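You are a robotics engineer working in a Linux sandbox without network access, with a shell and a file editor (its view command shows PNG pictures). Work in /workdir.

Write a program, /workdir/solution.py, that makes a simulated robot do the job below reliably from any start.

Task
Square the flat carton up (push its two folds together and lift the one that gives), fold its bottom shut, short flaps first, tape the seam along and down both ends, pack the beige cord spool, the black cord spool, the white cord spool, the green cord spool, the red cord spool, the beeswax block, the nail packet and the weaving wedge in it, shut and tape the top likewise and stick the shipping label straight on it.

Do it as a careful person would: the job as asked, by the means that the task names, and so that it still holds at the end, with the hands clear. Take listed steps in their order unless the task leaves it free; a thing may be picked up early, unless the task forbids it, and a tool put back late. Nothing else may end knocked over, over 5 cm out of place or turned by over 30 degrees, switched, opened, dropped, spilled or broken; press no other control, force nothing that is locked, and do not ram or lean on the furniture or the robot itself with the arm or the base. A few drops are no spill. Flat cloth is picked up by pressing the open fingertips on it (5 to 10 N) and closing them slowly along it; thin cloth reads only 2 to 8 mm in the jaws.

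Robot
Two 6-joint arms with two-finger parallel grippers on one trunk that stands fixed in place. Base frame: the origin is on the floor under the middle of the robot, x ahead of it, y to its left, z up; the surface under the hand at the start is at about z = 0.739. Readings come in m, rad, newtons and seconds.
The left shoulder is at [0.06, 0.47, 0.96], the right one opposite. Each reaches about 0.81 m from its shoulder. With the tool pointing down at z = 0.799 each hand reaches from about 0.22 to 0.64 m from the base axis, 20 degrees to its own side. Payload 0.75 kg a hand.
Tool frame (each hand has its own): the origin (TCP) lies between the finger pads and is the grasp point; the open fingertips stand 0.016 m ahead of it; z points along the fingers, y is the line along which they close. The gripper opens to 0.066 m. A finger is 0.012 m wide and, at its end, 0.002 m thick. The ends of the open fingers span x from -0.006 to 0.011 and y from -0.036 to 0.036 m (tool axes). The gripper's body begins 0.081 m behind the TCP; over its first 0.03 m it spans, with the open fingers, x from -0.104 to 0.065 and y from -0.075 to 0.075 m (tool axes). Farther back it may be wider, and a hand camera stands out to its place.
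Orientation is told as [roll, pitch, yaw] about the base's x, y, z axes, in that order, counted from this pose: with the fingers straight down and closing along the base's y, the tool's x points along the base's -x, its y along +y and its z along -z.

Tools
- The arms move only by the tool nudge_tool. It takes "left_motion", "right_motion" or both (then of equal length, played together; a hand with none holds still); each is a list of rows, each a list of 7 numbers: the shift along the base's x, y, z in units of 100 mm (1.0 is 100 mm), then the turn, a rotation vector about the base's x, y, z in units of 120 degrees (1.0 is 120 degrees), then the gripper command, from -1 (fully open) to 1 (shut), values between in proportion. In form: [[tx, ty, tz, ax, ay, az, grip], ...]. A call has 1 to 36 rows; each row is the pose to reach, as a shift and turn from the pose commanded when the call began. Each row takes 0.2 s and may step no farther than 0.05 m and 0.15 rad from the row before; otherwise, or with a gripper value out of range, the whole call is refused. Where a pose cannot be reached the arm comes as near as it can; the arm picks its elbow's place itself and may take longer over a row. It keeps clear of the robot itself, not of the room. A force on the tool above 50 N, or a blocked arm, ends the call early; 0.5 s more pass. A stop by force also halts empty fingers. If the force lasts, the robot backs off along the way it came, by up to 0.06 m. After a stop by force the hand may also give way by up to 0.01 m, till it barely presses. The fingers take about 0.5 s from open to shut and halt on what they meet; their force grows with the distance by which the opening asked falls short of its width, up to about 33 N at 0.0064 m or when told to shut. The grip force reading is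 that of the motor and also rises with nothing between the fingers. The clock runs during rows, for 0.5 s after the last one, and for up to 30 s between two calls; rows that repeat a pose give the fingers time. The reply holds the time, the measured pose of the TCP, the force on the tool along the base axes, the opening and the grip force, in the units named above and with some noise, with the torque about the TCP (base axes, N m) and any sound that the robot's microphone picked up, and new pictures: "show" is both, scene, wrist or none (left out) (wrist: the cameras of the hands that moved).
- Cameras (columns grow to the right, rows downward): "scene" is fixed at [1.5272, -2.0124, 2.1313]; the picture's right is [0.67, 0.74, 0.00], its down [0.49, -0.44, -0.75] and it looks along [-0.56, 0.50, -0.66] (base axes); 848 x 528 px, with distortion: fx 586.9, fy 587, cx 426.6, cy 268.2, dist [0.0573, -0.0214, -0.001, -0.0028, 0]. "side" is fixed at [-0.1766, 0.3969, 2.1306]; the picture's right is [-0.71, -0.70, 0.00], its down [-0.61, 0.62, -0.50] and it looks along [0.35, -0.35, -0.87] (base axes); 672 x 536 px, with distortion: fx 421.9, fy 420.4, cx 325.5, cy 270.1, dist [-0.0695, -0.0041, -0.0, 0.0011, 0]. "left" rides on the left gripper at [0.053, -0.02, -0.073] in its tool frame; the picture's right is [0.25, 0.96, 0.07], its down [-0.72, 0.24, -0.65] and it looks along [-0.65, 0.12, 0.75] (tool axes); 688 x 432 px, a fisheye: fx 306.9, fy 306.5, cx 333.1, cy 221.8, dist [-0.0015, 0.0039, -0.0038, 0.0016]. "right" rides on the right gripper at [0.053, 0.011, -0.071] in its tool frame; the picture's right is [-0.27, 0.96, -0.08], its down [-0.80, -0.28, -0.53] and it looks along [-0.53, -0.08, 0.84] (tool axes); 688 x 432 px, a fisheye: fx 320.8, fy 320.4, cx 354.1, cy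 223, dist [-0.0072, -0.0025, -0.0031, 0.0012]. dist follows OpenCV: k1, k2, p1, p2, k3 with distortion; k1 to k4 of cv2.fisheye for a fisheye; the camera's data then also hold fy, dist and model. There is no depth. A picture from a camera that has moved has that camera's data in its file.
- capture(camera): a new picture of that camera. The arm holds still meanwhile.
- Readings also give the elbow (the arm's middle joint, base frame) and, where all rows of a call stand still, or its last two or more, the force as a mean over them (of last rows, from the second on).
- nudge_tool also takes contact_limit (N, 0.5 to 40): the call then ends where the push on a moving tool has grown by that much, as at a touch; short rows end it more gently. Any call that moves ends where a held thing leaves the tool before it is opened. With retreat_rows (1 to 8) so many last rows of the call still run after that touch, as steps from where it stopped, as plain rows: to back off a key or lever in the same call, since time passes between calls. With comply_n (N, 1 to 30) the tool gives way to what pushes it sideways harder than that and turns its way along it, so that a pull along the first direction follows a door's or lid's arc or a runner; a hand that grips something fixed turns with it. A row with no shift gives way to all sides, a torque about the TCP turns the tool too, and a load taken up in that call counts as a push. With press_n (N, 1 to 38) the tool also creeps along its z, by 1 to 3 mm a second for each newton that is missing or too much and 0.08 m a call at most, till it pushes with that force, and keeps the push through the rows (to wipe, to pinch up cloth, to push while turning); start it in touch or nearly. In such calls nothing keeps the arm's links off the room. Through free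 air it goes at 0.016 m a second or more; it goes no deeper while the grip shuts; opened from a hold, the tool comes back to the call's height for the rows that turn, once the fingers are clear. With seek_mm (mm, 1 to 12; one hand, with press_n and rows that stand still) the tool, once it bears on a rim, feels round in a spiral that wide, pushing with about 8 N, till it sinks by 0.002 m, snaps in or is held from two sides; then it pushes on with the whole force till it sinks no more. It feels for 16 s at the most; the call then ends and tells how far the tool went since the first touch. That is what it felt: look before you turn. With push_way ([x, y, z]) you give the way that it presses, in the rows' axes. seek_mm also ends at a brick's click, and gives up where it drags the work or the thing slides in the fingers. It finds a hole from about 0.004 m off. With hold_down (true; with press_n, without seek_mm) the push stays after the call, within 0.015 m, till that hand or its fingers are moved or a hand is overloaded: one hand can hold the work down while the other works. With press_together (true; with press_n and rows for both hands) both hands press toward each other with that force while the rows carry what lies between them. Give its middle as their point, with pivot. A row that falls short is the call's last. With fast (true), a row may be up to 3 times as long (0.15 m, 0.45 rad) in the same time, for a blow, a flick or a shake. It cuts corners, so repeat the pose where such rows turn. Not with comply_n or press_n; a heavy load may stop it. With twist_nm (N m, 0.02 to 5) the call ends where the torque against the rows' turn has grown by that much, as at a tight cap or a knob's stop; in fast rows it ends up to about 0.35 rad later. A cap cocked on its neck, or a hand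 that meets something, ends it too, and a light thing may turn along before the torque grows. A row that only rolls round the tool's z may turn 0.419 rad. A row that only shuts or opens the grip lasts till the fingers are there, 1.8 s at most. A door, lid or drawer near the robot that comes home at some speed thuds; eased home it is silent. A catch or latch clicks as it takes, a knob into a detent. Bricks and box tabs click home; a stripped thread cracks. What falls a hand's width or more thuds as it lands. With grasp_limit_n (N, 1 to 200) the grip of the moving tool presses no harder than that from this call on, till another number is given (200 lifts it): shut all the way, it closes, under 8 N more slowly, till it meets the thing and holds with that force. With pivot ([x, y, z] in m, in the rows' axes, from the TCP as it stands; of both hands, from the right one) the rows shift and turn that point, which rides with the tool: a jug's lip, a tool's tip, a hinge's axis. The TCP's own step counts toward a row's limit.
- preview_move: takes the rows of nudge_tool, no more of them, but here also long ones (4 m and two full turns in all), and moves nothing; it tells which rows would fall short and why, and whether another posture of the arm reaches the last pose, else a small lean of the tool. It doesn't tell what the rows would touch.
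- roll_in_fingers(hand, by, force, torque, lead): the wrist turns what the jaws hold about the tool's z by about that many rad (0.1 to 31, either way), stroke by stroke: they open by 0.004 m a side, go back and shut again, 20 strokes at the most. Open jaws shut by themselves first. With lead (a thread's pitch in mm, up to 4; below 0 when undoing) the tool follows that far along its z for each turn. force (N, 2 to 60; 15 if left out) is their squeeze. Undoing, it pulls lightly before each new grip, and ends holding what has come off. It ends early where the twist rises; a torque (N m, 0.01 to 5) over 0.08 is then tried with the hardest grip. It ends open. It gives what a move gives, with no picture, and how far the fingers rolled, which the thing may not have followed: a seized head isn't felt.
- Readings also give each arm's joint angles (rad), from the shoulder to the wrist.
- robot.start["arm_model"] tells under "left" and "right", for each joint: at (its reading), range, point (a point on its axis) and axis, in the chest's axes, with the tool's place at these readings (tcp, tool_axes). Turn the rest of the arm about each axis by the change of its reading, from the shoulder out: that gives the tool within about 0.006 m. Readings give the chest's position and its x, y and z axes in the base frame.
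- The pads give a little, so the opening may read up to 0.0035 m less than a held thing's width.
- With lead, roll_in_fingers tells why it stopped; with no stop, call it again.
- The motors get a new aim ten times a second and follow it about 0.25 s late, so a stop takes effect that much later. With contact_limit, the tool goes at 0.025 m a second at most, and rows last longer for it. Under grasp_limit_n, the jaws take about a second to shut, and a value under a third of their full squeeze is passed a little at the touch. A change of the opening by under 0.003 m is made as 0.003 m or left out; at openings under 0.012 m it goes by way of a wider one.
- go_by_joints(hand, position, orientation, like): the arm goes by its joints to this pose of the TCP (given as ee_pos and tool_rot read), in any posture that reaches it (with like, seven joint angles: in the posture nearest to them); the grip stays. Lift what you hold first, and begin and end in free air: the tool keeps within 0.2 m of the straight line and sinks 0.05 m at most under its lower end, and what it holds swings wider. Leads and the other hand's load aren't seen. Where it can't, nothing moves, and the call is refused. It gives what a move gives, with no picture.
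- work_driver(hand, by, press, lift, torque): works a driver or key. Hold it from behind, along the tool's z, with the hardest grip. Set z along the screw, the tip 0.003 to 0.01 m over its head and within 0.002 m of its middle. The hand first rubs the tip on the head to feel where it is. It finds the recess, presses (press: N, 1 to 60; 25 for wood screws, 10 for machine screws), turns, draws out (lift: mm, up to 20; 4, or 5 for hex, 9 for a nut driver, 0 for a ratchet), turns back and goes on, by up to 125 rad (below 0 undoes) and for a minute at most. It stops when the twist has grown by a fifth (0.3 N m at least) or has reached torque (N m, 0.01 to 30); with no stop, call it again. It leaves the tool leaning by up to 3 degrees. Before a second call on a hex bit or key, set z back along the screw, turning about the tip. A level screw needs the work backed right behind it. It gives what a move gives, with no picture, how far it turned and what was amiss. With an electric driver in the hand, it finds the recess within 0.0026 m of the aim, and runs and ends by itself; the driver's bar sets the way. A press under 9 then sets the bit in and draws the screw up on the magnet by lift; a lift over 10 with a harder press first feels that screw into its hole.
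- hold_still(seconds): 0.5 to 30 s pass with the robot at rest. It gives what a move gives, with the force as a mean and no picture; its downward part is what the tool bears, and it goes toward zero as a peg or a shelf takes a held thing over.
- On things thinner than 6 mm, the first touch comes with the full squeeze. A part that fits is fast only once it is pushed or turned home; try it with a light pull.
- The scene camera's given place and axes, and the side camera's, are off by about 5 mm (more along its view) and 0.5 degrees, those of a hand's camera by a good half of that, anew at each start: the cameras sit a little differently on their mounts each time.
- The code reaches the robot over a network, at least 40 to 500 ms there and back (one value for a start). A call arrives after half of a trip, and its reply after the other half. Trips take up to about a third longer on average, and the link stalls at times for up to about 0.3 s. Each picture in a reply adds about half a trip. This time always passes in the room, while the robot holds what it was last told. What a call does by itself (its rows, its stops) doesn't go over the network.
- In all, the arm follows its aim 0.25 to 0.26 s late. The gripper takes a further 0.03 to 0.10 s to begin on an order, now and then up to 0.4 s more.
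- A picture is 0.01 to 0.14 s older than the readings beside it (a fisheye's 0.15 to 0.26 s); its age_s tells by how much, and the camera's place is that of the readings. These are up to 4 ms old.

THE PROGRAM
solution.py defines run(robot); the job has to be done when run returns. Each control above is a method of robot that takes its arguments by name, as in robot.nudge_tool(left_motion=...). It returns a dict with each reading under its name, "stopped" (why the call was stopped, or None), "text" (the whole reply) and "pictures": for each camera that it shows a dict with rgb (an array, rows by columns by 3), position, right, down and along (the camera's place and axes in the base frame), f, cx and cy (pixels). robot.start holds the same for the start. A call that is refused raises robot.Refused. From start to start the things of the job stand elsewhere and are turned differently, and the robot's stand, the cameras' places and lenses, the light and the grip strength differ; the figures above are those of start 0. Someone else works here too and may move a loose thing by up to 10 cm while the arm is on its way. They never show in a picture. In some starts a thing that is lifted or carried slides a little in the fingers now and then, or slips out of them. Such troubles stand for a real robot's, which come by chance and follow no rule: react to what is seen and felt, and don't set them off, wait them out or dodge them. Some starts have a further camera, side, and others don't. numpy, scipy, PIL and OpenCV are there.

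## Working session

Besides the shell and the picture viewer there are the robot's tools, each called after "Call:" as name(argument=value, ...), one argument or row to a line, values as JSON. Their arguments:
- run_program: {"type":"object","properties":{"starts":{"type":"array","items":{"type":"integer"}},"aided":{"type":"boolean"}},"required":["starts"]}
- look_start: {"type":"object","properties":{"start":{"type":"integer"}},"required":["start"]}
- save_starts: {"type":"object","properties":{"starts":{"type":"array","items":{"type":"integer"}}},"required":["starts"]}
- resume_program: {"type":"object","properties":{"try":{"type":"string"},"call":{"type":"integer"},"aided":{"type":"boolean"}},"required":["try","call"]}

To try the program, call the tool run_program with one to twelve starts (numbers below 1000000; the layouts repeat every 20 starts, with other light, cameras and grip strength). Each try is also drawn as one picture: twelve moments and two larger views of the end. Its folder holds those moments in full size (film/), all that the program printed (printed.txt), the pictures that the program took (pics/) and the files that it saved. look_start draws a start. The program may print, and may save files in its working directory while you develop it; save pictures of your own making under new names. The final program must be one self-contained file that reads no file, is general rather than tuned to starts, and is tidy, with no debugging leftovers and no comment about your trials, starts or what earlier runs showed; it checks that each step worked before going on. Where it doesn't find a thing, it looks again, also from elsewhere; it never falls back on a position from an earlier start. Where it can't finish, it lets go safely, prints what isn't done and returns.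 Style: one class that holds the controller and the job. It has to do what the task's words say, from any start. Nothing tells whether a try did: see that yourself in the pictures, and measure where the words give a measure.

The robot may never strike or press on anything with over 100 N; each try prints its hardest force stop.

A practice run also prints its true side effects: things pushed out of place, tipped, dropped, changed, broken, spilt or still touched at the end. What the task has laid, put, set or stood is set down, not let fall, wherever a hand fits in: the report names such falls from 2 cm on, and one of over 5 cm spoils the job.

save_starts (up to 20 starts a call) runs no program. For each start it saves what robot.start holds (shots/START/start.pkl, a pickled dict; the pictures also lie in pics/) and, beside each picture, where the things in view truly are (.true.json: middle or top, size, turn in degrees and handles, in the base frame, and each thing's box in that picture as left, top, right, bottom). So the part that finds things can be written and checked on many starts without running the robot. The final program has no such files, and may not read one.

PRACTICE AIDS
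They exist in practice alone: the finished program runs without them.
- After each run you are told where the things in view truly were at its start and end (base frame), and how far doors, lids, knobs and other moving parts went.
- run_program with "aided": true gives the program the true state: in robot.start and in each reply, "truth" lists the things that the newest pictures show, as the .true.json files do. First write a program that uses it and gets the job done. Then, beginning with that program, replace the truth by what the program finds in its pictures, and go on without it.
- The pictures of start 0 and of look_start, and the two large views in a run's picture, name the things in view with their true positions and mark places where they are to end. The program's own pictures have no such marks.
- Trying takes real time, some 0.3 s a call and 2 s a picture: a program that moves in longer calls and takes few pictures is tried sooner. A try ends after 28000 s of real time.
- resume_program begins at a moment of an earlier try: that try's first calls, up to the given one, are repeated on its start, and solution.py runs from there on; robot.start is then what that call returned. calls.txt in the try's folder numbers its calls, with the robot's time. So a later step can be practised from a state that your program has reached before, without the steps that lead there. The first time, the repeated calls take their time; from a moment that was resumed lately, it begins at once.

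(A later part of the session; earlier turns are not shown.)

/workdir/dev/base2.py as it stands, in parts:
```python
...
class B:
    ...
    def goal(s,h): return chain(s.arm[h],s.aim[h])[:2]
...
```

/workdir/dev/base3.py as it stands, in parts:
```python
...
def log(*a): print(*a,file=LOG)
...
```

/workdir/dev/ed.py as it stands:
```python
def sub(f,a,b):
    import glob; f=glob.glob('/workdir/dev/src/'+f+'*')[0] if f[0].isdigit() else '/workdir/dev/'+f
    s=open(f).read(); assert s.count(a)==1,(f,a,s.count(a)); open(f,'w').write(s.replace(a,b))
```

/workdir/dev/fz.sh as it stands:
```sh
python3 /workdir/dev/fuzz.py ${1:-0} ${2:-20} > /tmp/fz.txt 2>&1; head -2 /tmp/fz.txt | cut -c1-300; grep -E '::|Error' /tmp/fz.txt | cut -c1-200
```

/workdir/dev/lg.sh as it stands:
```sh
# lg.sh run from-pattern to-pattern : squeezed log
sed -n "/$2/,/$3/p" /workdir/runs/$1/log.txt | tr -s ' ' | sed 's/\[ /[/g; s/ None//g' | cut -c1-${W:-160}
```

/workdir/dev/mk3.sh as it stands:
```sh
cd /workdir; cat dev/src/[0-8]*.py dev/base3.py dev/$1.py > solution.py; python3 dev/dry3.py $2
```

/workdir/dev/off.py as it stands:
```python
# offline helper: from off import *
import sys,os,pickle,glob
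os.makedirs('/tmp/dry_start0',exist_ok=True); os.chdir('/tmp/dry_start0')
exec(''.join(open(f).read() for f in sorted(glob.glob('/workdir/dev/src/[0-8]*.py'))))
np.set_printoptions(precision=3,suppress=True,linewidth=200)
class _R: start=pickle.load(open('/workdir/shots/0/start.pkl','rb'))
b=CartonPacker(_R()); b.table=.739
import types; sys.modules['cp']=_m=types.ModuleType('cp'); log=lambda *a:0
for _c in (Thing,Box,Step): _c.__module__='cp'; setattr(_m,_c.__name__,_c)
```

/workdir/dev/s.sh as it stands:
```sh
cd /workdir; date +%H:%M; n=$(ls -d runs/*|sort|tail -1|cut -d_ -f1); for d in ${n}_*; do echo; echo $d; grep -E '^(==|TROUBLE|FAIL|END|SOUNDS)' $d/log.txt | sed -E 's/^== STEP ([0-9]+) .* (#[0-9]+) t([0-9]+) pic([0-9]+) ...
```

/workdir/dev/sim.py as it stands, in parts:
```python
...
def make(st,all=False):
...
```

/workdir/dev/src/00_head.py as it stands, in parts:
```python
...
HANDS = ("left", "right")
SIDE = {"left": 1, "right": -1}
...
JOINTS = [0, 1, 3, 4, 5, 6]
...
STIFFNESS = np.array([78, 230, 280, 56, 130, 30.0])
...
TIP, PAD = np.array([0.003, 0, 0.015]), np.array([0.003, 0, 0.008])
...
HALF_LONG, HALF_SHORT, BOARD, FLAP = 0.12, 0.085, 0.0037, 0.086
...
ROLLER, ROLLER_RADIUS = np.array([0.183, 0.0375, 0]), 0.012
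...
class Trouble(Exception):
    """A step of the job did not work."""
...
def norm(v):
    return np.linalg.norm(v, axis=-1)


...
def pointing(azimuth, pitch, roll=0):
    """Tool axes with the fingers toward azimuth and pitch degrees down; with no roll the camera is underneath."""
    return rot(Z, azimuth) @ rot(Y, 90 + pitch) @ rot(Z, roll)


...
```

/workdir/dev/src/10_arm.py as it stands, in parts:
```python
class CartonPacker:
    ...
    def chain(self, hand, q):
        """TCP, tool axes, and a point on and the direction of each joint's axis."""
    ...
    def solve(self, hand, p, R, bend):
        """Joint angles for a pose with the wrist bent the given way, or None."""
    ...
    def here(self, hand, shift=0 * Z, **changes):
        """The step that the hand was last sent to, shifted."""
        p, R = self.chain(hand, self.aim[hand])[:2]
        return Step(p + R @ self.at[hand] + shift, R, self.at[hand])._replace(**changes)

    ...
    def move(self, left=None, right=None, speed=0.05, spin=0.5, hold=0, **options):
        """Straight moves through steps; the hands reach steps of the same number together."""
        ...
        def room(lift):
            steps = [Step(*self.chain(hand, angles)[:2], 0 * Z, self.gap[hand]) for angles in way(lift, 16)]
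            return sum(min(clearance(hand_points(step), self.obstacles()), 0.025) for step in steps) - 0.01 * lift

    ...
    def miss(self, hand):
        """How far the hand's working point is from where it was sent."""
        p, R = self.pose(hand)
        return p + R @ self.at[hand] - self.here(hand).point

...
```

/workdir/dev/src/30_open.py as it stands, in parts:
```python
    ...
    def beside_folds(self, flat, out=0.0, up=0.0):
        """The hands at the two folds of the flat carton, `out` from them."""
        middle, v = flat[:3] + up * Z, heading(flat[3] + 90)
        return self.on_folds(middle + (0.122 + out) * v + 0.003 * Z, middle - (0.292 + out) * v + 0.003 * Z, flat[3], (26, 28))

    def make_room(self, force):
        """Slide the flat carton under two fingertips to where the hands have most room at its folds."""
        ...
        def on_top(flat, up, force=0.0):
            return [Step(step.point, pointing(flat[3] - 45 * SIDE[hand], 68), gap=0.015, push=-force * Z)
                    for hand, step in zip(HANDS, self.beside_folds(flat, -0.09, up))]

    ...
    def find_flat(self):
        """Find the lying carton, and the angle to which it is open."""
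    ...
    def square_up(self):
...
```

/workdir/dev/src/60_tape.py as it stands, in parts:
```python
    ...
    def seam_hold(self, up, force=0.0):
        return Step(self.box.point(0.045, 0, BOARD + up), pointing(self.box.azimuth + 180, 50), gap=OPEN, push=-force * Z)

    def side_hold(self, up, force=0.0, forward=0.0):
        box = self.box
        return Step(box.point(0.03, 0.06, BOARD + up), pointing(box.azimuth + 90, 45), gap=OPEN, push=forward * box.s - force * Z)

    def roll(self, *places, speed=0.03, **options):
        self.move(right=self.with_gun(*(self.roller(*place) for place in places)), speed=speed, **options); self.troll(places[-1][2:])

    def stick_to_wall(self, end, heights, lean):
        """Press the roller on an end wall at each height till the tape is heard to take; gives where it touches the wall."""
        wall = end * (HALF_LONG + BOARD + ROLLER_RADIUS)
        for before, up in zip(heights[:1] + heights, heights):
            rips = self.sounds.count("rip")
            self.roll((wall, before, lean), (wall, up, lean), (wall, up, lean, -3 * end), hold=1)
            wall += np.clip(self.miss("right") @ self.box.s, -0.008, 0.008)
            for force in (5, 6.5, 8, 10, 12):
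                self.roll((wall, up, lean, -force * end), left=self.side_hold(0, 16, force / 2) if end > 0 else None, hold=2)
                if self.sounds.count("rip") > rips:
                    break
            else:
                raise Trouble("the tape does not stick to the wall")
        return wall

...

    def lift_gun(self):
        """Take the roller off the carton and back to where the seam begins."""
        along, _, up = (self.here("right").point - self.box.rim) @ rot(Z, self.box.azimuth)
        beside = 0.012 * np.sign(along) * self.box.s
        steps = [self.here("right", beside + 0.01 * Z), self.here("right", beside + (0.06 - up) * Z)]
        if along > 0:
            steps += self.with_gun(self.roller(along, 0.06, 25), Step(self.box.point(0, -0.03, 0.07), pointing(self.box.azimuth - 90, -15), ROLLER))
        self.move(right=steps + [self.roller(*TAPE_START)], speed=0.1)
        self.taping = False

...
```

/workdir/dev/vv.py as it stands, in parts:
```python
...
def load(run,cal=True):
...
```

View /tmp/m.png

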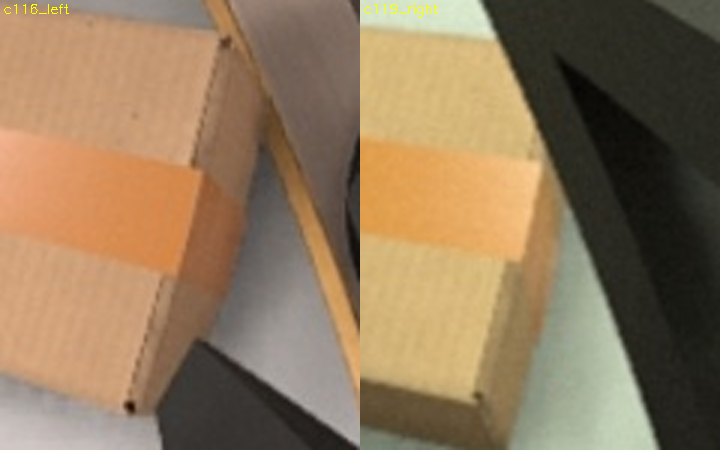

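```bash
cd /workdir && for r in 079_start29 079_start30 077_start24; do grep -E "\(-40, (5|6.5|8|10)" runs/$r/log.txt | tr -s ' ' | sed -E 's/.*\(-40, ([0-9.]+)\).*true \[(.*)\] piv.*tilt -?[0-9]+ /\1N \2 r/' | tr '\n' '|'; echo; done; python3 - <<'E'
import sys; sys.path.insert(0,'/workdir/dev')
from ed import sub
s=open('/workdir/dev/src/60_tape.py').read()
a=s.index('    def stick_to_wall'); c=s.index('    def lift_gun')
s=s[:a]+'''    def stick_to_wall(self, wall, up, lean):
        """Press the roller on an end wall till the tape is heard to take; gives where it touches the wall."""
        end, rips = np.sign(wall), self.sounds.count("rip")
        self.move(right=self.here("right"))
        self.roll((wall, up, lean), (wall, up, lean, -3 * end), hold=1)
        wall += np.clip(self.miss("right") @ self.box.s, -0.008, 0.008)
        for force in (5, 6.5, 8, 10, 12):
            self.roll((wall, up, lean, -force * end), left=self.side_hold(0, 16, force / 2) if end > 0 else None, hold=2)
            if self.sounds.count("rip") > rips:
                return wall
        raise Trouble("the tape does not stick to the wall")

    def lay_tape(self):
        """Up the near wall, along the seam and down the far wall, where the gun is tipped onto its blade."""
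        top, wall, self.sounds = ROLLER_RADIUS, HALF_LONG + BOARD + ROLLER_RADIUS, ""
        self.roll((-0.156, -0.033, -40), speed=0.06)
        self.stick_to_wall(self.stick_to_wall(-wall, -0.032, -40), -0.001, -40)
        self.roll((-0.144, -0.001, -40), (-0.144, 0.028, -25), (-0.098, 0.028, 14), speed=0.05)
        self.roll((-0.098, top, 14), (-0.098, top, 14, 0, 7), hold=1)
        top += np.clip(self.miss("right")[2], -0.008, 0.004)
        self.roll((-0.098, top, 14, 1, 10), (-0.05, top, 14, 2, 10))
        if abs(self.miss("right") @ self.box.s) > 0.025:
            raise Trouble("the roller is caught")
        self.move(left=[self.seam_hold(0.03), self.side_hold(0.03), self.side_hold(0, 16)], speed=0.08); self.dbg()
        self.roll((0.03, top, 16, 2, 10))
        self.roll((0.113, top, 20, 1, 10), hold=1)
        self.roll((0.115, top + 0.006, 24), (0.146, top + 0.006, 62), (0.146, -0.009, 62), speed=0.05)
        wall = self.stick_to_wall(wall, -0.009, 62)
        whole = "snap" not in self.sounds; log('WHOLE', whole)
        wall, self.sounds = self.stick_to_wall(wall, -0.036, 62), ""
        for lean in range(53, 20, -5):
            self.roll((wall, -0.036, lean, -5), spin=0.2)
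            if "snap" in self.sounds:
                break
        self.roll((wall + 0.004, -0.036, 45), (0.16, -0.03, 45), left=self.side_hold(0, 8), speed=0.08)
        return whole and "snap" in self.sounds

'''+s[c:]
open('/workdir/dev/src/60_tape.py','w').write(s)
E
sh dev/lg.sh 079_start29 "STEP 1 " "STEP 2" | head -24 | cut -c1-120
```

```text
5N -138 8 -49 r0 |6.5N -138 9 -50 r1 |5N -138 11 -13 r2 |5N -155 -1 -28 r0 |6.5N -154 0 -28 r0 |8N -153 -3 -30 r0 |10N -141 -4 -33 r0 |5N -157 0 -29 r0 |6.5N -155 0 -29 r0 |8N -156 -1 -30 r0 |10N -154 -3 -32 r0 |5N -156 -1 -29 r0 |6.5N -156 -1 -29 r0 |8N -155 -2 -30 r0 |10N -154 -6 -33 r0 |5N -160 0 -30 r0 |6.5N -160 -2 -30 r0 |8N -160 -1 -32 r0 |10N -144 -2 -34 r0 |
5N -137 10 -45 r1 |5N -139 12 -12 r1 |6.5N -139 12 -13 r2 |5N -137 -1 -48 r0 |6.5N -138 -1 -50 r1 |5N -138 -3 -20 r1 |6.5N -138 -3 -19 r2 |5N -137 7 -46 r1 |5N -138 10 -20 r1 |6.5N -138 10 -20 r2 |5N -137 5 -45 r1 |5N -137 5 -16 r2 |5N -137 7 -46 r1 |5N -137 8 -14 r1 |6.5N -136 6 -14 r2 |
5N -138 12 -46 r0 |6.5N -139 12 -48 r1 |5N -139 12 -17 r2 |
== STEP 1 square the carton up #90 t185 pic26
room [0.4 0.1 0.738 0. ] 0.0057
#94 L698 l [21 33 0] r [3 1 1] 0 [0.379, 0.132, 0.826] -86.0 bW=178 lW=2 rW=2
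#95 L699 l [1 -1 -1] r [-2 -2 -4] 0 [0.379, 0.131, 0.826] -86.0 lW=2 rW=2
flat [0.425 0.133 0.738 3.527 2. ] 0.95
room [0.4 0.1 0.738 0. ] 0.0057
#106 L698 l [20 32 0] r [3 1 1] 0 [0.379, 0.13, 0.826] -86.0 bW=178 lW=2 rW=2
#107 L699 l [1 -1 -1] r [-3 -3 -4] 0 [0.38, 0.129, 0.826] -87.0 lW=2 rW=2
flat [0.426 0.132 0.738 2.958 2. ] 0.95
room [0.4 0.1 0.738 0. ] 0.0057
#118 L698 l [22 31 0] r [3 1 1] 0 [0.38, 0.129, 0.826] -87.0 bW=178 lW=2 rW=2
#119 L699 l [1 -1 -1] r [-3 -2 -4] 0 [0.381, 0.128, 0.826] -87.0 lW=2 rW=2
flat [0.427 0.13 0.738 2.31 2. ] 0.95
#131 L727 l [-1 1 1] r [-1 -1 0] 0 [0.381, 0.128, 0.826] -87.0 lW=2 rW=2
#132 L729 l [4 -1 2] r [2 1 0] 0 [0.381, 0.128, 0.826] -87.0 lW=2 rW=2
#133 L732 l [3 -1 0] r [2 1 0] 0 [0.381, 0.128, 0.826] -87.0 lW=2 rW=2
#134 L732 l [9 8 -1] r [8 -6 -1] 0 [0.381, 0.128, 0.826] -87.0 bW=178 lW=2 rW=2
#135 L734 l [6 1 -1] r [4 1 -1] 0 [0.382, 0.128, 0.826] -87.0 bW=178 lW=2 rW=2
#136 L734 l [5 1 -1] r [4 0 -1] 0 [0.382, 0.127, 0.826] -87.0 bW=178 lW=2 rW=2
#137 L739 l [5 2 1] r [1 0 -1] 0 [0.381, 0.105, 0.827] -88.0 bW=150 lW=30 rW=30
span 0.41269110628208855 0.4000356418715752
#138 L779 l [2 -2 1] r [2 -1 3] 2 [0.342, -0.031, 0.83] -89.0 bW=92 lW=88 rW=88
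#139 L754 l [7 6 -5] r [2 -3 0] 47 [0.344, -0.134, 0.887] -91.0 bW=45 lW=135 rW=135
#141 L756 l [3 1 0] r [0 2 1] 1 [0.343, -0.041, 0.827] -90.0 bW=88 lW=92 rW=92
```

```bash
cd /workdir && cat > /tmp/t3.py <<'E'
import sys; sys.path.insert(0,'/workdir/dev')
from off import *
S=pickle.load(open('/workdir/runs/079_start29/state.pkl','rb'))
for n in (93,94,95,106,118): print(n,*[np.round(S[n]['reading'][h+'_wrist_force']) for h in HANDS])
flat=np.array([.42,.12,.739,0])
for hand,step in zip(HANDS,b.beside_folds(flat,-.09,.011)):
  for az,pitch in ((45,68),(45,80),(45,90),(0,68),(0,80),(0,55),(90,68),(90,80)):
    R=pointing(-az*SIDE[hand],pitch); q=[x for x in (b.solve(hand,step.point-R@TIP,R,k) for k in(1,-1)) if x is not None]
    if not q: continue
    p,R,P,A=b.chain(hand,q[0]); J=np.cross(A,p+R@TIP-P); C=J.T@(J/STIFFNESS[:,None])
    print(hand,az,pitch,'dN per lateral N',(C[2,:2]/C[2,2]).round(2),'Czz mm/N %.2f'%(C[2,2]*1000),'Cxx,yy',(np.diag(C)[:2]*1000).round(1))
E
python3 /tmp/t3.py; grep -h -A3 "^room" runs/06[589]*/log.txt runs/07[4-9]*/log.txt | grep -E "^room|^flat" | tr -s ' ' | tr '\n' ' ' | sed 's/room/\nroom/g' | cut -c1-100
```

```text
93 [ 1. -1.  2.] [0. 1. 2.]
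94 [-12.  25.  25.] [6. 5. 0.]
95 [ 1.  1. -5.] [ 3.  3. -4.]
106 [-12.  25.  26.] [7. 6. 2.]
118 [-9. 23. 24.] [7. 6. 2.]
left 45 68 dN per lateral N [ 0.56 -0.48] Czz mm/N 1.31 Cxx,yy [2.  2.2]
left 45 80 dN per lateral N [ 0.52 -0.46] Czz mm/N 1.25 Cxx,yy [2.1 2.3]
left 45 90 dN per lateral N [ 0.47 -0.42] Czz mm/N 1.21 Cxx,yy [2.2 2.4]
left 0 68 dN per lateral N [ 0.5  -0.49] Czz mm/N 1.26 Cxx,yy [1.9 2.5]
left 0 80 dN per lateral N [ 0.51 -0.45] Czz mm/N 1.23 Cxx,yy [2.1 2.4]
left 0 55 dN per lateral N [ 0.46 -0.48] Czz mm/N 1.26 Cxx,yy [1.7 2.5]
left 90 68 dN per lateral N [ 0.54 -0.43] Czz mm/N 1.25 Cxx,yy [2.2 2.2]
left 90 80 dN per lateral N [ 0.5  -0.45] Czz mm/N 1.23 Cxx,yy [2.1 2.3]
right 45 68 dN per lateral N [0.44 0.48] Czz mm/N 1.58 Cxx,yy [2.5 2.3]
right 45 80 dN per lateral N [0.41 0.45] Czz mm/N 1.51 Cxx,yy [2.6 2.4]
right 45 90 dN per lateral N [0.37 0.4 ] Czz mm/N 1.46 Cxx,yy [2.7 2.5]
right 0 68 dN per lateral N [0.41 0.45] Czz mm/N 1.53 Cxx,yy [2.5 2.5]
right 0 80 dN per lateral N [0.41 0.42] Czz mm/N 1.49 Cxx,yy [2.7 2.5]
right 0 55 dN per lateral N [0.38 0.47] Czz mm/N 1.54 Cxx,yy [2.3 2.5]
right 90 68 dN per lateral N [0.43 0.44] Czz mm/N 1.53 Cxx,yy [2.7 2.3]
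right 90 80 dN per lateral N [0.4  0.44] Czz mm/N 1.50 Cxx,yy [2.7 2.4]

room [0.4 0.085 0.735 0. ] 0.006 flat [ 0.404 0.087 0.735 -0.803] 0.8350515463917526 
room [ 0.4 0.085 0.735 -0. ] 0.006 flat [ 0.399 0.095 0.735 -0.648] 0.890625 
room [ 0.4 0.085 0.735 -0. ] 0.006 flat [ 0.398 0.079 0.735 -1.161] 0.8894736842105263 
room [0.4 0.085 0.736 0. ] 0.006 flat [ 0.406 0.086 0.736 -0.551] 0.8828451882845189 
room [ 0.43 0.1 0.742 -6.874] -0.007761289726738088 flat [ 0.432 0.097 0.742 -5.106] 0.9289099526066
room [ 0.4 0.085 0.742 -0. ] 0.006 flat [ 0.399 0.082 0.742 -0.177] 0.9105263157894737 
room [0.4 0.085 0.735 0. ] 0.006 flat [ 0.405 0.088 0.735 -0.671 2. ] 0.84 
room [0.4 0.085 0.736 0. ] 0.006 flat [ 0.407 0.085 0.736 -0.799 2. ] 0.88 
room [ 0.43 0.1 0.742 -6.878] -0.007756080675998721 flat [ 0.431 0.097 0.742 -5.53 2. ] 0.94 
room [ 0.4 0.085 0.738 -0. ] 0.006 flat [ 0.401 0.084 0.738 -0. 2. ] 0.91 
room [0.4 0.085 0.736 0. ] 0.006 flat [0.403 0.087 0.736 0.151 2. ] 0.92 
room [ 0.4 0.055 0.742 -0. ] 0.0054 flat [ 0.403 0.057 0.742 -0.961 2. ] 0.88 
room [ 0.4 0.085 0.73 -0. ] 0.0057359917264785155 flat [ 0.449 0.08 0.73 -11.681 2. ] 0.93 
room [ 0.4 0.085 0.73 -0. ] 0.006 flat [ 0.431 0.083 0.73 -5.735 2. ] 0.84 
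room [ 0.37 0.085 0.742 -0. ] 0.004799999999999999 flat [ 0.381 0.09 0.742 -0.427 2. ] 0.92 
room [ 0.4 0.07 0.743 -0. ] 0.0057 flat [ 0.403 0.07 0.743 -0.148 2. ] 0.89 
room [ 0.4 0.085 0.73 -0. ] 0.006 
room [ 0.4 0.085 0.73 -0. ] 0.006 flat [0.399 0.074 0.73 1.986 2. ] 0.92 
room [0.4 0.1 0.738 0. ] 0.0057 flat [0.425 0.133 0.738 3.527 2. ] 0.95 
room [0.4 0.1 0.738 0. ] 0.0057 flat [0.426 0.132 0.738 2.958 2. ] 0.95 
room [0.4 0.1 0.738 0. ] 0.0057 flat [0.427 0.13 0.738 2.31 2. ] 0.95 
room [0.4 0.115 0.739 0. ] 0.0054 flat [ 0.401 0.115 0.739 -0.259 2. ] 0.93 
```

```bash
cd /workdir && python3 - <<'E'
import sys; sys.path.insert(0,'/workdir/dev')
from ed import sub
sub('30','''    def make_room(self, force):
        """Slide the flat carton under two fingertips to where the hands have most room at its folds."""''','''    def make_room(self):
        """Slide the flat carton under two fingertips, if the hands gain room at its folds by it."""''')
sub('30','''log('room', goal, room(goal))
''','''log('room', goal, room(goal), room(self.flat))
        if room(goal) < room(self.flat) + 0.005:
            return
''')
sub('30','on_top(flat, 0.011, force) for','on_top(flat, 0.011, 4) for')
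sub('30','''        self.find_flat()
        return norm(self.flat[:2] - goal[:2]) < 0.02 and abs(self.flat[3] - goal[3]) < 5
''','''        self.find_flat()
''')
sub('30','''        for force in (4, 5, 7):
            if self.opening > 25 or self.make_room(force):
                break
''','''        for _ in range(2):
            if self.opening < 25:
                self.make_room()
''')
E
cat > /tmp/t4.py <<'E'
import sys; sys.path.insert(0,'/workdir/dev')
from sim import *
import sim,off
sim.O=O=pickle.load(open('/workdir/dev/obs2.pkl','rb'))
for st in O:
    b=make(st); b.margin=.002; off.log=lambda *a:a[0]=='room' and a[2]-a[3]>.005 and print('SLIDE',b.flat[[0,1,3]],a[1][[0,1,3]],round(a[2]*1000),round(a[3]*1000),end=' ')
    print(st,end=' ')
    try: b.square_up()
    except Trouble as e: print(e,end=' ')
    for k,v in W.items(): print(k[0][:5],*k[1:],'%d'%(v[0]*1000),end=', ')
    W.clear(); print(end='| ')
E
python3 /tmp/t4.py
```

```text
0 | 1 | 2 | 3 | 4 | 5 | 6 SLIDE [ 0.43  0.1  -8.  ] [ 0.37   0.085 -0.   ] 5 -19 stand 13 r label -1, | 7 crack 2 l spool 1, | 8 | 9 | 10 crack 2 l spool 1, | 11 | 12 | 13 | 14 | 15 | 16 | 17 | 18 crack 2 l spool 1, | 19 | 20 | 21 | 23 | 24 | 26 SLIDE [ 0.43  0.1  -8.  ] [ 0.37   0.085 -0.   ] 5 -19 stand 13 r label -1, | 28 | 29 | 30 crack 2 l spool 1, | 
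```

```bash
cd /workdir && python3 - <<'E'
import sys; sys.path.insert(0,'/workdir/dev')
from ed import sub
sub('30','self.beside_folds(flat, 0.01)]','self.beside_folds(flat, 0.014)]')
E
python3 /tmp/t4.py
```

```text
0 | 1 | 2 | 3 | 4 | 5 | 6 SLIDE [ 0.43  0.1  -8.  ] [ 0.37   0.085 -0.   ] 5 -19 stand 13 r label -1, | 7 crack 2 l spool 1, | 8 | 9 | 10 crack 2 l spool 1, | 11 | 12 | 13 | 14 | 15 | 16 | 17 | 18 crack 2 l spool 1, | 19 | 20 | 21 | 23 | 24 | 26 SLIDE [ 0.43  0.1  -8.  ] [ 0.37   0.085 -0.   ] 5 -19 stand 13 r label -1, | 28 | 29 | 30 crack 2 l spool 1, | 
```

```bash
cd /workdir && sed -i 's/self.beside_folds(flat, 0.014)\]/self.beside_folds(flat, 0.012)]/' dev/src/30_open.py && sh dev/fz.sh 0 30; sh dev/mk3.sh f19 2>&1 | tail -3; cat dev/f19.py
```

```text
dry END 0

def exp(b):
    if not b.dry: b.go()
```

Call:
run_program(
  starts=[31,32,33,34],
  aided=true,
)

```text
start 31: the program ran to its end; ended at 546 s after 195 calls; force stops 3, the hardest at 60 N; side effects: none; picture: runs/080_start31/film.png
truly, at the start (base frame, m): flat carton middle [0.445, 0.098, 0.739], turned -89.0 degrees; beige cord spool middle [0.322, 0.342, 0.757], turned -84.0 degrees; flat carton inside top [0.401, 0.097, 0.825], turned -89.0 degrees; black cord spool middle [0.421, 0.413, 0.757], turned -47.0 degrees; white cord spool middle [0.498, 0.418, 0.757], turned -9.0 degrees; green cord spool middle [0.325, 0.413, 0.757], turned 54.0 degrees; red cord spool middle [0.406, 0.348, 0.757], turned 126.0 degrees; beeswax block middle [0.502, 0.314, 0.749], turned -100.0 degrees; nail packet middle [0.628, 0.395, 0.752], turned -69.0 degrees; weaving wedge middle [0.604, 0.262, 0.747], turned -107.0 degrees; shipping label middle [0.603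, -0.284, 0.812], turned -89.0 degrees; flat carton back bottom flap middle [0.355, -0.074, 0.748], turned to 0.0 degrees (shut 90.0, open 0.0); flat carton front bottom flap middle [0.351, 0.096, 0.739], turned to 0.0 degrees (shut 90.0, open 0.0); flat carton left bottom flap middle [0.355, 0.131, 0.746], turned to 0.0 degrees (shut 90.0, open 0.0); flat carton back wall middle [0.449, -0.072, 0.748], turned to 178.0 degrees (shut 90.0, open 0.0); flat carton left wall middle [0.444, 0.133, 0.746], turned to 2.0 degrees (shut 90.0, open 0.0)
truly, at the end (base frame, m): flat carton middle [0.39, 0.024, 0.739], turned -92.0 degrees; beige cord spool middle [0.322, 0.342, 0.757], turned -84.0 degrees; flat carton inside top [0.345, 0.026, 0.825], turned -92.0 degrees; black cord spool middle [0.421, 0.413, 0.757], turned -47.0 degrees; white cord spool middle [0.498, 0.418, 0.757], turned -9.0 degrees; green cord spool middle [0.325, 0.413, 0.757], turned 54.0 degrees; red cord spool middle [0.406, 0.348, 0.757], turned 126.0 degrees; beeswax block middle [0.502, 0.314, 0.749], turned -100.0 degrees; nail packet middle [0.628, 0.395, 0.752], turned -69.0 degrees; weaving wedge middle [0.604, 0.262, 0.747], turned -107.0 degrees; shipping label middle [0.603, -0.284, 0.812], turned -89.0 degrees; red tape gun middle [0.46, -0.403, 0.766], turned 11.0 degrees; flat carton right wall middle [0.383, -0.167, 0.787], turned to 34.4 degrees (shut 90.0, open 0.0); flat carton right top flap middle [0.472, -0.17, 0.788], turned to 1.1 degrees (shut 90.0, open 0.0); flat carton back wall middle [0.385, -0.116, 0.838], turned to 145.6 degrees (shut 90.0, open 0.0); flat carton right bottom flap middle [0.293, -0.163, 0.788], turned to 1.0 degrees (shut 90.0, open 0.0)
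truly, parts that move: flat carton back bottom flap turns from 90 (shut) to 0 (open) degrees: 0 at the start, -1.1 to 0.1 on the way, -0.8 at the end; flat carton front bottom flap turns from 90 (shut) to 0 (open) degrees: 0 at the start, 0 to 1.2 on the way, 1.2 at the end; flat carton left bottom flap turns from 90 (shut) to 0 (open) degrees: 0 at the start, -1.3 to 0 on the way, -0.7 at the end; flat carton back wall turns from 90 (shut) to 0 (open) degrees: 178 at the start, 45 to 178 on the way, 145.6 at the end; flat carton left wall turns from 90 (shut) to 0 (open) degrees: 2 at the start, 2 to 135 on the way, 37.1 at the end; flat carton right bottom flap turns from 90 (shut) to 0 (open) degrees: -0 at the start, -0 to 1.3 on the way, 1 at the end; flat carton back top flap turns from 90 (shut) to 0 (open) degrees: 0 at the start, -1.6 to 0.1 on the way, -0.2 at the end; flat carton front top flap turns from 90 (shut) to 0 (open) degrees: 0 at the start, 0 to 0 on the way, 0 at the end

start 32: the program ran to its end; ended at 2373 s after 933 calls; force stops 0; side effects: none; picture: runs/080_start32/film.png
truly, at the start (base frame, m): flat carton middle [0.425, 0.087, 0.732], turned -91.0 degrees; beige cord spool middle [0.31, 0.423, 0.751], turned -106.0 degrees; flat carton inside top [0.381, 0.088, 0.819], turned -91.0 degrees; black cord spool middle [0.512, 0.402, 0.751], turned -40.0 degrees; white cord spool middle [0.439, 0.313, 0.751], turned 22.0 degrees; green cord spool middle [0.413, 0.388, 0.751], turned 51.0 degrees; red cord spool middle [0.312, 0.339, 0.751], turned 84.0 degrees; beeswax block middle [0.514, 0.298, 0.741], turned -97.0 degrees; nail packet middle [0.623, 0.371, 0.745], turned -54.0 degrees; weaving wedge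 middle [0.605, 0.233, 0.74], turned -62.0 degrees; shipping label middle [0.566, -0.302, 0.805], turned -91.0 degrees; flat carton back bottom flap middle [0.327, -0.081, 0.742], turned to 0.0 degrees (shut 90.0, open 0.0); flat carton front bottom flap middle [0.332, 0.089, 0.732], turned to 0.0 degrees (shut 90.0, open 0.0); flat carton left bottom flap middle [0.336, 0.124, 0.739], turned to 0.0 degrees (shut 90.0, open 0.0); flat carton right bottom flap middle [0.33, -0.116, 0.735], turned to -0.0 degrees (shut 90.0, open 0.0); flat carton back wall middle [0.421, -0.083, 0.742], turned to 178.0 degrees (shut 90.0, open 0.0)
truly, at the end (base frame, m): flat carton middle [0.433, 0.11, 0.783], turned -32.0 degrees; beige cord spool middle [0.432, -0.047, 0.758], turned -76.0 degrees; flat carton inside top [0.387, 0.036, 0.738], turned -32.0 degrees; black cord spool middle [0.481, 0.033, 0.758], turned -99.0 degrees; white cord spool middle [0.289, 0.053, 0.758], turned 19.0 degrees; green cord spool middle [0.338, 0.121, 0.758], turned 25.0 degrees; red cord spool middle [0.404, 0.09, 0.756], turned 74.0 degrees; beeswax block middle [0.416, 0.026, 0.748], turned -35.0 degrees; nail packet middle [0.357, -0.002, 0.751], turned 150.0 degrees; weaving wedge middle [0.371, -0.001, 0.775], turned -33.0 degrees; shipping label middle [0.566, -0.302, 0.805], turned -91.0 degrees; red tape gun middle [0.416, -0.417, 0.759], turned 8.0 degrees; label feeder middle [0.592, -0.303, 0.768], turned -91.0 degrees; flat carton front top flap middle [0.415, 0.081, 0.86], turned to 52.0 degrees (shut 90.0, open 0.0)
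truly, parts that move: flat carton back bottom flap turns from 90 (shut) to 0 (open) degrees: 0 at the start, 0 to 90.3 on the way, 90.1 at the end; flat carton front bottom flap turns from 90 (shut) to 0 (open) degrees: 0 at the start, 0 to 90.3 on the way, 90.1 at the end; flat carton left bottom flap turns from 90 (shut) to 0 (open) degrees: 0 at the start, 0 to 97.8 on the way, 89.7 at the end; flat carton right bottom flap turns from 90 (shut) to 0 (open) degrees: -0 at the start, -0 to 95.7 on the way, 89.7 at the end; flat carton back wall turns from 90 (shut) to 0 (open) degrees: 178 at the start, 45 to 178 on the way, 90.3 at the end; flat carton left wall turns from 90 (shut) to 0 (open) degrees: 2 at the start, 2 to 135 on the way, 89.7 at the end; flat carton back top flap turns from 90 (shut) to 0 (open) degrees: 0 at the start, 0 to 90.3 on the way, 51.9 at the end; flat carton front top flap turns from 90 (shut) to 0 (open) degrees: 0 at the start, 0 to 90.3 on the way, 52 at the end

start 33: the program ran to its end; ended at 2097 s after 869 calls; force stops 0; side effects: none; picture: runs/080_start33/film.png
truly, at the start (base frame, m): flat carton middle [0.462, 0.072, 0.74], turned -95.0 degrees; beige cord spool middle [0.573, 0.362, 0.761], turned -103.0 degrees; flat carton inside top [0.418, 0.076, 0.827], turned -95.0 degrees; black cord spool middle [0.409, 0.285, 0.761], turned -73.0 degrees; white cord spool middle [0.363, 0.377, 0.761], turned -13.0 degrees; green cord spool middle [0.464, 0.339, 0.761], turned 88.0 degrees; red cord spool middle [0.449, 0.409, 0.761], turned 118.0 degrees; beeswax block middle [0.534, 0.294, 0.75], turned -69.0 degrees; nail packet middle [0.632, 0.379, 0.752], turned -77.0 degrees; weaving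 wedge middle [0.647, 0.247, 0.749], turned -97.0 degrees; shipping label middle [0.578, -0.324, 0.813], turned -95.0 degrees; flat carton back bottom flap middle [0.354, -0.089, 0.75], turned to 0.0 degrees (shut 90.0, open 0.0); flat carton front bottom flap middle [0.369, 0.081, 0.74], turned to 0.0 degrees (shut 90.0, open 0.0); flat carton right bottom flap middle [0.355, -0.124, 0.743], turned to -0.0 degrees (shut 90.0, open 0.0); flat carton left bottom flap middle [0.376, 0.115, 0.747], turned to 0.0 degrees (shut 90.0, open 0.0); flat carton back wall middle [0.447, -0.097, 0.75], turned to 178.0 degrees (shut 90.0, open 0.0)
truly, at the end (base frame, m): flat carton middle [0.436, 0.109, 0.791], turned -32.0 degrees; beige cord spool middle [0.349, 0.117, 0.768], turned -16.0 degrees; flat carton inside top [0.39, 0.035, 0.746], turned -32.0 degrees; black cord spool middle [0.481, 0.033, 0.768], turned -38.0 degrees; white cord spool middle [0.293, 0.05, 0.768], turned -29.0 degrees; green cord spool middle [0.442, -0.044, 0.768], turned 131.0 degrees; red cord spool middle [0.408, 0.089, 0.766], turned 99.0 degrees; beeswax block middle [0.428, 0.017, 0.757], turned -36.0 degrees; weaving wedge middle [0.371, -0.017, 0.782], turned -38.0 degrees; shipping label middle [0.578, -0.324, 0.813], turned -95.0 degrees; red tape gun middle [0.433, -0.436, 0.767], turned 1.0 degrees; label feeder middle [0.604, -0.327, 0.776], turned -95.0 degrees
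truly, parts that move: flat carton back bottom flap turns from 90 (shut) to 0 (open) degrees: 0 at the start, -0.6 to 90.3 on the way, 90.1 at the end; flat carton front bottom flap turns from 90 (shut) to 0 (open) degrees: 0 at the start, -0.8 to 90.3 on the way, 90 at the end; flat carton right bottom flap turns from 90 (shut) to 0 (open) degrees: -0 at the start, -0 to 99.3 on the way, 89.7 at the end; flat carton left bottom flap turns from 90 (shut) to 0 (open) degrees: 0 at the start, 0 to 98.8 on the way, 89.7 at the end; flat carton back wall turns from 90 (shut) to 0 (open) degrees: 178 at the start, 45 to 178 on the way, 90.3 at the end; flat carton left wall turns from 90 (shut) to 0 (open) degrees: 2 at the start, 2 to 135 on the way, 89.7 at the end; flat carton back top flap turns from 90 (shut) to 0 (open) degrees: 0 at the start, 0 to 90.3 on the way, 90.2 at the end; flat carton right wall turns from 90 (shut) to 0 (open) degrees: 2 at the start, 2 to 135 on the way, 89.3 at the end

start 34: the program ran to its end; ended at 2065 s after 891 calls; force stops 0; side effects: none; picture: runs/080_start34/film.png
truly, at the start (base frame, m): flat carton middle [0.453, 0.077, 0.745], turned -94.0 degrees; beige cord spool middle [0.351, 0.37, 0.764], turned -114.0 degrees; flat carton inside top [0.409, 0.08, 0.832], turned -94.0 degrees; black cord spool middle [0.379, 0.299, 0.764], turned -73.0 degrees; white cord spool middle [0.461, 0.423, 0.764], turned -6.0 degrees; green cord spool middle [0.444, 0.299, 0.764], turned 34.0 degrees; red cord spool middle [0.55, 0.391, 0.764], turned 100.0 degrees; beeswax block middle [0.56, 0.303, 0.756], turned -97.0 degrees; nail packet middle [0.624, 0.412, 0.758], turned -53.0 degrees; weaving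 wedge middle [0.609, 0.286, 0.754], turned -97.0 degrees; shipping label middle [0.575, -0.318, 0.819], turned -94.0 degrees; flat carton back bottom flap middle [0.347, -0.086, 0.755], turned to 0.0 degrees (shut 90.0, open 0.0); flat carton back wall middle [0.441, -0.093, 0.755], turned to 178.0 degrees (shut 90.0, open 0.0); flat carton front bottom flap middle [0.36, 0.084, 0.745], turned to 0.0 degrees (shut 90.0, open 0.0); flat carton left bottom flap middle [0.366, 0.118, 0.752], turned to 0.0 degrees (shut 90.0, open 0.0); flat carton left wall middle [0.456, 0.112, 0.752], turned to 2.0 degrees (shut 90.0, open 0.0)
truly, at the end (base frame, m): flat carton middle [0.437, 0.107, 0.796], turned -32.0 degrees; beige cord spool middle [0.43, -0.051, 0.771], turned -113.0 degrees; flat carton inside top [0.391, 0.034, 0.751], turned -32.0 degrees; black cord spool middle [0.488, 0.036, 0.771], turned 1.0 degrees; white cord spool middle [0.297, 0.038, 0.771], turned -25.0 degrees; green cord spool middle [0.35, 0.125, 0.771], turned 20.0 degrees; red cord spool middle [0.406, 0.088, 0.77], turned 70.0 degrees; beeswax block middle [0.43, 0.019, 0.763], turned -31.0 degrees; nail packet middle [0.367, -0.002, 0.763], turned -36.0 degrees; weaving wedge middle [0.38, -0.003, 0.788], turned -35.0 degrees; shipping label middle [0.575, -0.318, 0.819], turned -94.0 degrees; red tape gun middle [0.422, -0.427, 0.772], turned 6.0 degrees; label feeder middle [0.6, -0.32, 0.781], turned -94.0 degrees; flat carton front top flap middle [0.419, 0.078, 0.873], turned to 52.2 degrees (shut 90.0, open 0.0)
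truly, parts that move: flat carton back bottom flap turns from 90 (shut) to 0 (open) degrees: 0 at the start, 0 to 90.3 on the way, 90.1 at the end; flat carton back wall turns from 90 (shut) to 0 (open) degrees: 178 at the start, 45 to 178 on the way, 90.4 at the end; flat carton front bottom flap turns from 90 (shut) to 0 (open) degrees: 0 at the start, 0 to 90.3 on the way, 90 at the end; flat carton left bottom flap turns from 90 (shut) to 0 (open) degrees: 0 at the start, 0 to 98.8 on the way, 89.7 at the end; flat carton left wall turns from 90 (shut) to 0 (open) degrees: 2 at the start, 2 to 135 on the way, 89.6 at the end; flat carton right bottom flap turns from 90 (shut) to 0 (open) degrees: -0 at the start, -0 to 97.5 on the way, 89.7 at the end; flat carton back top flap turns from 90 (shut) to 0 (open) degrees: 0 at the start, 0 to 90.3 on the way, 52.2 at the end; flat carton front top flap turns from 90 (shut) to 0 (open) degrees: 0 at the start, 0 to 90.3 on the way, 52.2 at the end
```

```bash
cd /workdir/runs && sed -i 's#cd /workdir; date#cd /workdir/runs; date#; s#ls -d runs/\*#ls -d *#' ../dev/s.sh; sh ../dev/s.sh; echo; W=110 sh ../dev/lg.sh 080_start31 "STEP 1 " "END" | grep -v TROUBLE | head -50
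```

```text
22:06

080_start31
S0#1p0 S1#90p26 TROUBLE #105 square_up 783 stand_up 803 move 416 Troublestopped in row 22 right hand: the force on the tool passed its limit at 50 N the readings are from after the stop; TROUBLE #130 square_up 782 overbend 758 both 461 Troublestopped in row 16 left hand: the force on the tool passed its limit at 60 N the readings are from after the stop;  TROUBLE #156 square_up 783 stand_up 803 move 416 Troublestopped in row 33 right hand: the force on the tool passed its limit at 50 N the readings are from after the stop; TROUBLE #185 square_up 783 stand_up 809 squeeze 932 Troublethe carton is not between the hands END 195 
080_start32
S0#1p0 S1#90p26 S2#124p30 S3#161p36 SOUNDS  snap TROUBLE #242 tape 1125 Troublethe tape does not run along the seam and down both ends SOUNDS  snap S4#366p70 S5#405p78 S6#443p86 S7#460p88 S8#477p90 S9#494p92 S10#511p94 S11#528p96 S12#545p98 S13#562p100 TROUBLE #616 fold 820 find_box 652 look 503 Troublea move fell short S14#661p118 TROUBLE #713 tape 1118 tape_seam 1095 lay_tape 1056 Troublestopped in row 8 right hand: the arm was blocked; the commanded pose is now the measured one TROUBLE #779 tape 1118 tape_seam 1095 lay_tape 1056 Troublestopped in row 8 right hand: the arm was blocked; the commanded pose is now the measured one TROUBLE #846 tape 1118 tape_seam 1095 lay_tape 1056 Troublestopped in row 8 right hand: the arm was blocked; the commanded pose is now the measured one TROUBLE #913 tape 1118 tape_seam 1095 lay_tape 1056 Troublestopped in row 8 right hand: the arm was blocked; the commanded pose is now the measured one END 933 
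080_start33
S0#1p0 S1#90p26 S2#123p30 S3#160p36 SOUNDS  snap S4#277p58 S5#316p66 S6#335p68 TROUBLE #342 pack 1195 pick 1162 move 416 Troublestopped in row 7 left hand: the held thing left the tool; the commanded pose is now the measured one S7#403p81 S8#420p83 S9#437p85 S10#454p87 S11#471p89 S12#488p91 S13#505p93 S14#571p107 TROUBLE #623 tape 1118 tape_seam 1095 lay_tape 1056 Troublestopped in row 9 right hand: the arm was blocked; the commanded pose is now the measured one TROUBLE #688 tape 1118 tape_seam 1095 lay_tape 1056 Troublestopped in row 7 right hand: the arm was blocked; the commanded pose is now the measured one TROUBLE #768 tape 1118 tape_seam 1095 lay_tape 1066 Troublethe tape does not stick to the wall TROUBLE #848 tape 1118 tape_seam 1095 lay_tape 1066 Troublethe tape does not stick to the wall END 869 
080_start34
S0#1p0 S1#90p26 S2#124p30 S3#161p36 SOUNDS r snap S4#280p58 S5#320p66 S6#339p68 TROUBLE #343 pack 1195 pick 1155 Troublethe black cord spool is not where it was S7#404p81 S8#421p83 S9#438p85 S10#455p87 S11#472p89 S12#489p91 TROUBLE #495 pack 1195 pick 1160 Troublethe fingers missed the weaving wedge S13#556p104 S14#622p118 TROUBLE #674 tape 1118 tape_seam 1095 lay_tape 1056 Troublestopped in row 8 right hand: the arm was blocked; the commanded pose is now the measured one TROUBLE #739 tape 1118 tape_seam 1095 lay_tape 1056 Troublestopped in row 7 right hand: the arm was blocked; the commanded pose is now the measured one TROUBLE #805 tape 1118 tape_seam 1095 lay_tape 1056 Troublestopped in row 8 right hand: the arm was blocked; the commanded pose is now the measured one TROUBLE #871 tape 1118 tape_seam 1095 lay_tape 1056 Troublestopped in row 8 right hand: the arm was blocked; the commanded pose is now the measured one END 891 
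== STEP 1 square the carton up #90 t184 pic26
room [0.4 0.085 0.735 0. ] 0.006 0.004211032411215508
room [0.4 0.085 0.735 0. ] 0.006 0.004211032411215508
#95 L729 l [-3 0 2] r [0 0 -2] 0 [0.401, 0.097, 0.825] -89.0 bW=178 lW=2
#96 L731 l [2 0 0] r [2 1 0] 0 [0.401, 0.097, 0.825] -89.0 bW=178 lW=2
#96 L734 l [2 0 0] r [2 1 0] 0 [0.401, 0.097, 0.825] -89.0 bW=178 lW=2
#97 L734 l [7 7 -1] r [8 -5 0] 0 [0.4, 0.094, 0.825] -89.0 bW=178 lW=2
#98 L736 l [4 -1 0] r [5 2 0] 0 [0.401, 0.094, 0.826] -89.0 bW=178 lW=2
#99 L736 l [4 -1 0] r [5 2 0] 0 [0.402, 0.093, 0.826] -89.0 bW=178 lW=2
#100 L741 l [3 -1 2] r [1 1 1] 1 [0.4, 0.069, 0.827] -89.0 bW=149 lW=31
span 0.40907972031798545 0.3958538979028659
#101 L781 l [2 3 -1] r [0 -2 1] 1 [0.348, -0.018, 0.828] -90.0 bW=95 lW=85
#102 L756 l [3 3 -5] r [2 -2 0] 47 [0.35, -0.129, 0.887] -90.0 bW=45 lW=135
#104 L758 l [3 1 -1] r [-1 3 3] 0 [0.349, -0.033, 0.826] -90.0 
 TEXT #105: stopped in row 22 (right hand): the force on the tool passed its limit at 50 N (the readings are f
flat [0.4 -0.044 0.735 -0.873 2. ] 0.21
flat [0.406 -0.045 0.735 1.205 23.415] 0.26
flat [0.399 -0.044 0.735 1.937 74.647] 0.84
#127 L781 l [1 -4 1] r [-1 2 0] 0 [0.351, -0.039, 0.825] -89.0 bW=86 lW=94 rW=94
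#128 L756 l [26 24 -9] r [7 -8 4] 0 [0.363, -0.079, 0.826] -93.0 bW=91 lW=89 rW=89
 TEXT #130: stopped in row 16 (left hand): the force on the tool passed its limit at 60 N (the readings are fr
flat [0.403 -0.05 0.735 -1.77 2. ] 0.22
flat [0.438 -0.053 0.735 -6.525 27.198] 0.17
flat [0.424 -0.048 0.735 -1.777 62.244] 0.46
flat [0.394 -0.048 0.735 -1.42 87.294] 0.83
#152 L781 l [-1 -1 -2] r [-3 3 -1] 0 [0.349, -0.049, 0.825] -90.0 bW=83 lW=97 rW=97
#153 L756 l [25 23 -10] r [7 -8 5] 1 [0.36, -0.074, 0.827] -93.0 bW=93 lW=87 rW=87
#155 L758 l [-1 -1 0] r [-1 4 3] 0 [0.356, -0.074, 0.825] -90.0 bW=92 lW=88 rW=88
 TEXT #156: stopped in row 33 (right hand): the force on the tool passed its limit at 50 N (the readings are f
flat [0.418 -0.006 0.735 -5.304 2. ] 0.19
flat [0.426 -0.015 0.735 0.23 34.924] 0.86
#178 L781 l [1 -3 1] r [-1 2 3] 0 [0.351, -0.024, 0.825] -89.0 bW=92 lB=-1 lW=88 rW=88
#179 L756 l [25 20 -8] r [10 -15 -4] 17 [0.37, -0.157, 0.871] -91.0 bW=45 lB=-1 lW=135 rW=135
#181 L758 l [-1 -3 1] r [-1 3 2] 0 [0.347, -0.118, 0.825] -91.0 bB=-1 bT=-1 bW=84 lW=96 rW=96
#182 L805 l [28 23 0] r [24 -22 3] 0 [0.368, -0.006, 0.825] -94.0 bB=-1 bW=157 lW=23 rW=23
clamp 0.22858459976306256
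END 195
```

```bash
cd /workdir
for s in 32 34; do W=110 sh dev/lg.sh 080_start$s "STEP 14 " "TROUBLE" | grep -E "aim|TEXT" | tail -4; done; cat > /tmp/t5.py <<'E'
import sys; sys.path.insert(0,'/workdir/dev')
from off import *
for run,ns in (('080_start32',(706,707,712,713)),('080_start34',(673,674)),('080_start33',(622,623)),('079_start30',(609,615,616))):
    S=pickle.load(open(f'/workdir/runs/{run}/state.pkl','rb'))
    for n in ns:
        s=S[n]; r=s['reading']; q=np.array(r['right_joint angles'])[JOINTS]; p,R,P,A=b.chain('right',q+s['offset']['right'])
        print(run[9:],n,'q',q.round(2),'q-sent',(q-s['sent']['right']).round(3),'F',np.round(r['right_wrist_force']),'wr %.3f'%norm((P[3]-P[0])[:2]),'tcp',p.round(2))
E
python3 /tmp/t5.py
```

```text
#710 (-40, np.float64(3.0)) aim [-129 0 -1] miss [1 -2 -11] true [-138 -3 -16] piv,tw [-4 -2] tilt -1 1 
#711 (-40, np.float64(5.0)) aim [-128 0 -1] miss [1 -2 -11] true [-136 -2 -15] piv,tw [-4 -1] tilt -1 1 
#712 (-40, np.float64(6.5)) aim [-128 0 -1] miss [1 -2 -11] true [-136 -3 -16] piv,tw [-3 -2] tilt -1 2 
 TEXT #713: stopped in row 8 (right hand): the arm was blocked; the commanded pose is now the measured one
#671 (-40, np.float64(3.0)) aim [-131 0 -1] miss [2 -3 -11] true [-139 7 -17] piv,tw [-3 -3] tilt -2 1 
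#672 (-40, np.float64(5.0)) aim [-129 0 -1] miss [0 -2 -12] true [-138 7 -16] piv,tw [-3 -3] tilt -2 1 
#673 (-40, np.float64(6.5)) aim [-129 0 -1] miss [6 0 -14] true [-140 23 -26] piv,tw [-8 -6] tilt 1 2 
 TEXT #674: stopped in row 8 (right hand): the arm was blocked; the commanded pose is now the measured one
32 706 q [ 0.38  0.84  1.42 -0.9  -0.85  1.36] q-sent [-0.014  0.048  0.007 -0.006  0.013 -0.025] F [11.  3. -9.] wr 0.496 tcp [ 0.62 -0.11  0.92]
32 707 q [ 0.38  0.83  1.44 -0.89 -0.86  1.33] q-sent [-0.04   0.049  0.003 -0.014  0.013 -0.038] F [12.  2. -9.] wr 0.492 tcp [ 0.62 -0.11  0.92]
32 712 q [ 0.39  0.76  1.45 -0.93 -0.81  1.39] q-sent [-0.047  0.044  0.008 -0.011  0.016 -0.053] F [10. -1. -8.] wr 0.491 tcp [ 0.61 -0.11  0.95]
32 713 q [ 0.41  0.74  1.49 -0.98 -0.71  1.25] q-sent [-0.364  0.441 -0.287 -0.622 -0.171  1.187] F [-6. -3. -1.] wr 0.483 tcp [ 0.6  -0.1   0.92]
34 673 q [ 0.45  0.7   1.49 -0.86 -0.71  1.4 ] q-sent [-0.036  0.049  0.008 -0.001  0.013 -0.069] F [12.  2. -9.] wr 0.484 tcp [ 0.61 -0.1   0.95]
34 674 q [ 0.5   0.67  1.55 -0.84 -0.61  1.17] q-sent [-0.339  0.362 -0.229 -0.703 -0.003  1.238] F [-4. -4. -2.] wr 0.473 tcp [ 0.6  -0.09  0.94]
33 622 q [ 0.47  0.72  1.49 -0.88 -0.73  1.29] q-sent [-0.046  0.05   0.005 -0.005  0.013 -0.058] F [12.  0. -9.] wr 0.481 tcp [ 0.62 -0.11  0.95]
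33 623 q [ 0.53  0.68  1.57 -0.84 -0.63  1.01] q-sent [-0.343  0.348 -0.226 -0.654  0.034  1.178] F [-4. -4. -3.] wr 0.467 tcp [ 0.59 -0.1   0.94]
30 609 q [ 0.29  0.79  1.5  -0.96 -0.96  1.34] q-sent [ 0.006  0.011  0.018 -0.017  0.009 -0.007] F [-6. -1. -1.] wr 0.480 tcp [ 0.63 -0.18  0.93]
30 615 q [ 0.33  0.69  1.59 -0.93 -0.9   1.32] q-sent [-0.045  0.047  0.002 -0.009  0.015 -0.051] F [ 11.  -1. -10.] wr 0.463 tcp [ 0.61 -0.16  0.95]
30 616 q [ 0.74  0.26  1.91 -0.46 -0.61  0.12] q-sent [ 0.001  0.043  0.001 -0.022  0.009  0.032] F [ 6.  5. -7.] wr 0.381 tcp [ 0.46 -0.05  1.06]
```

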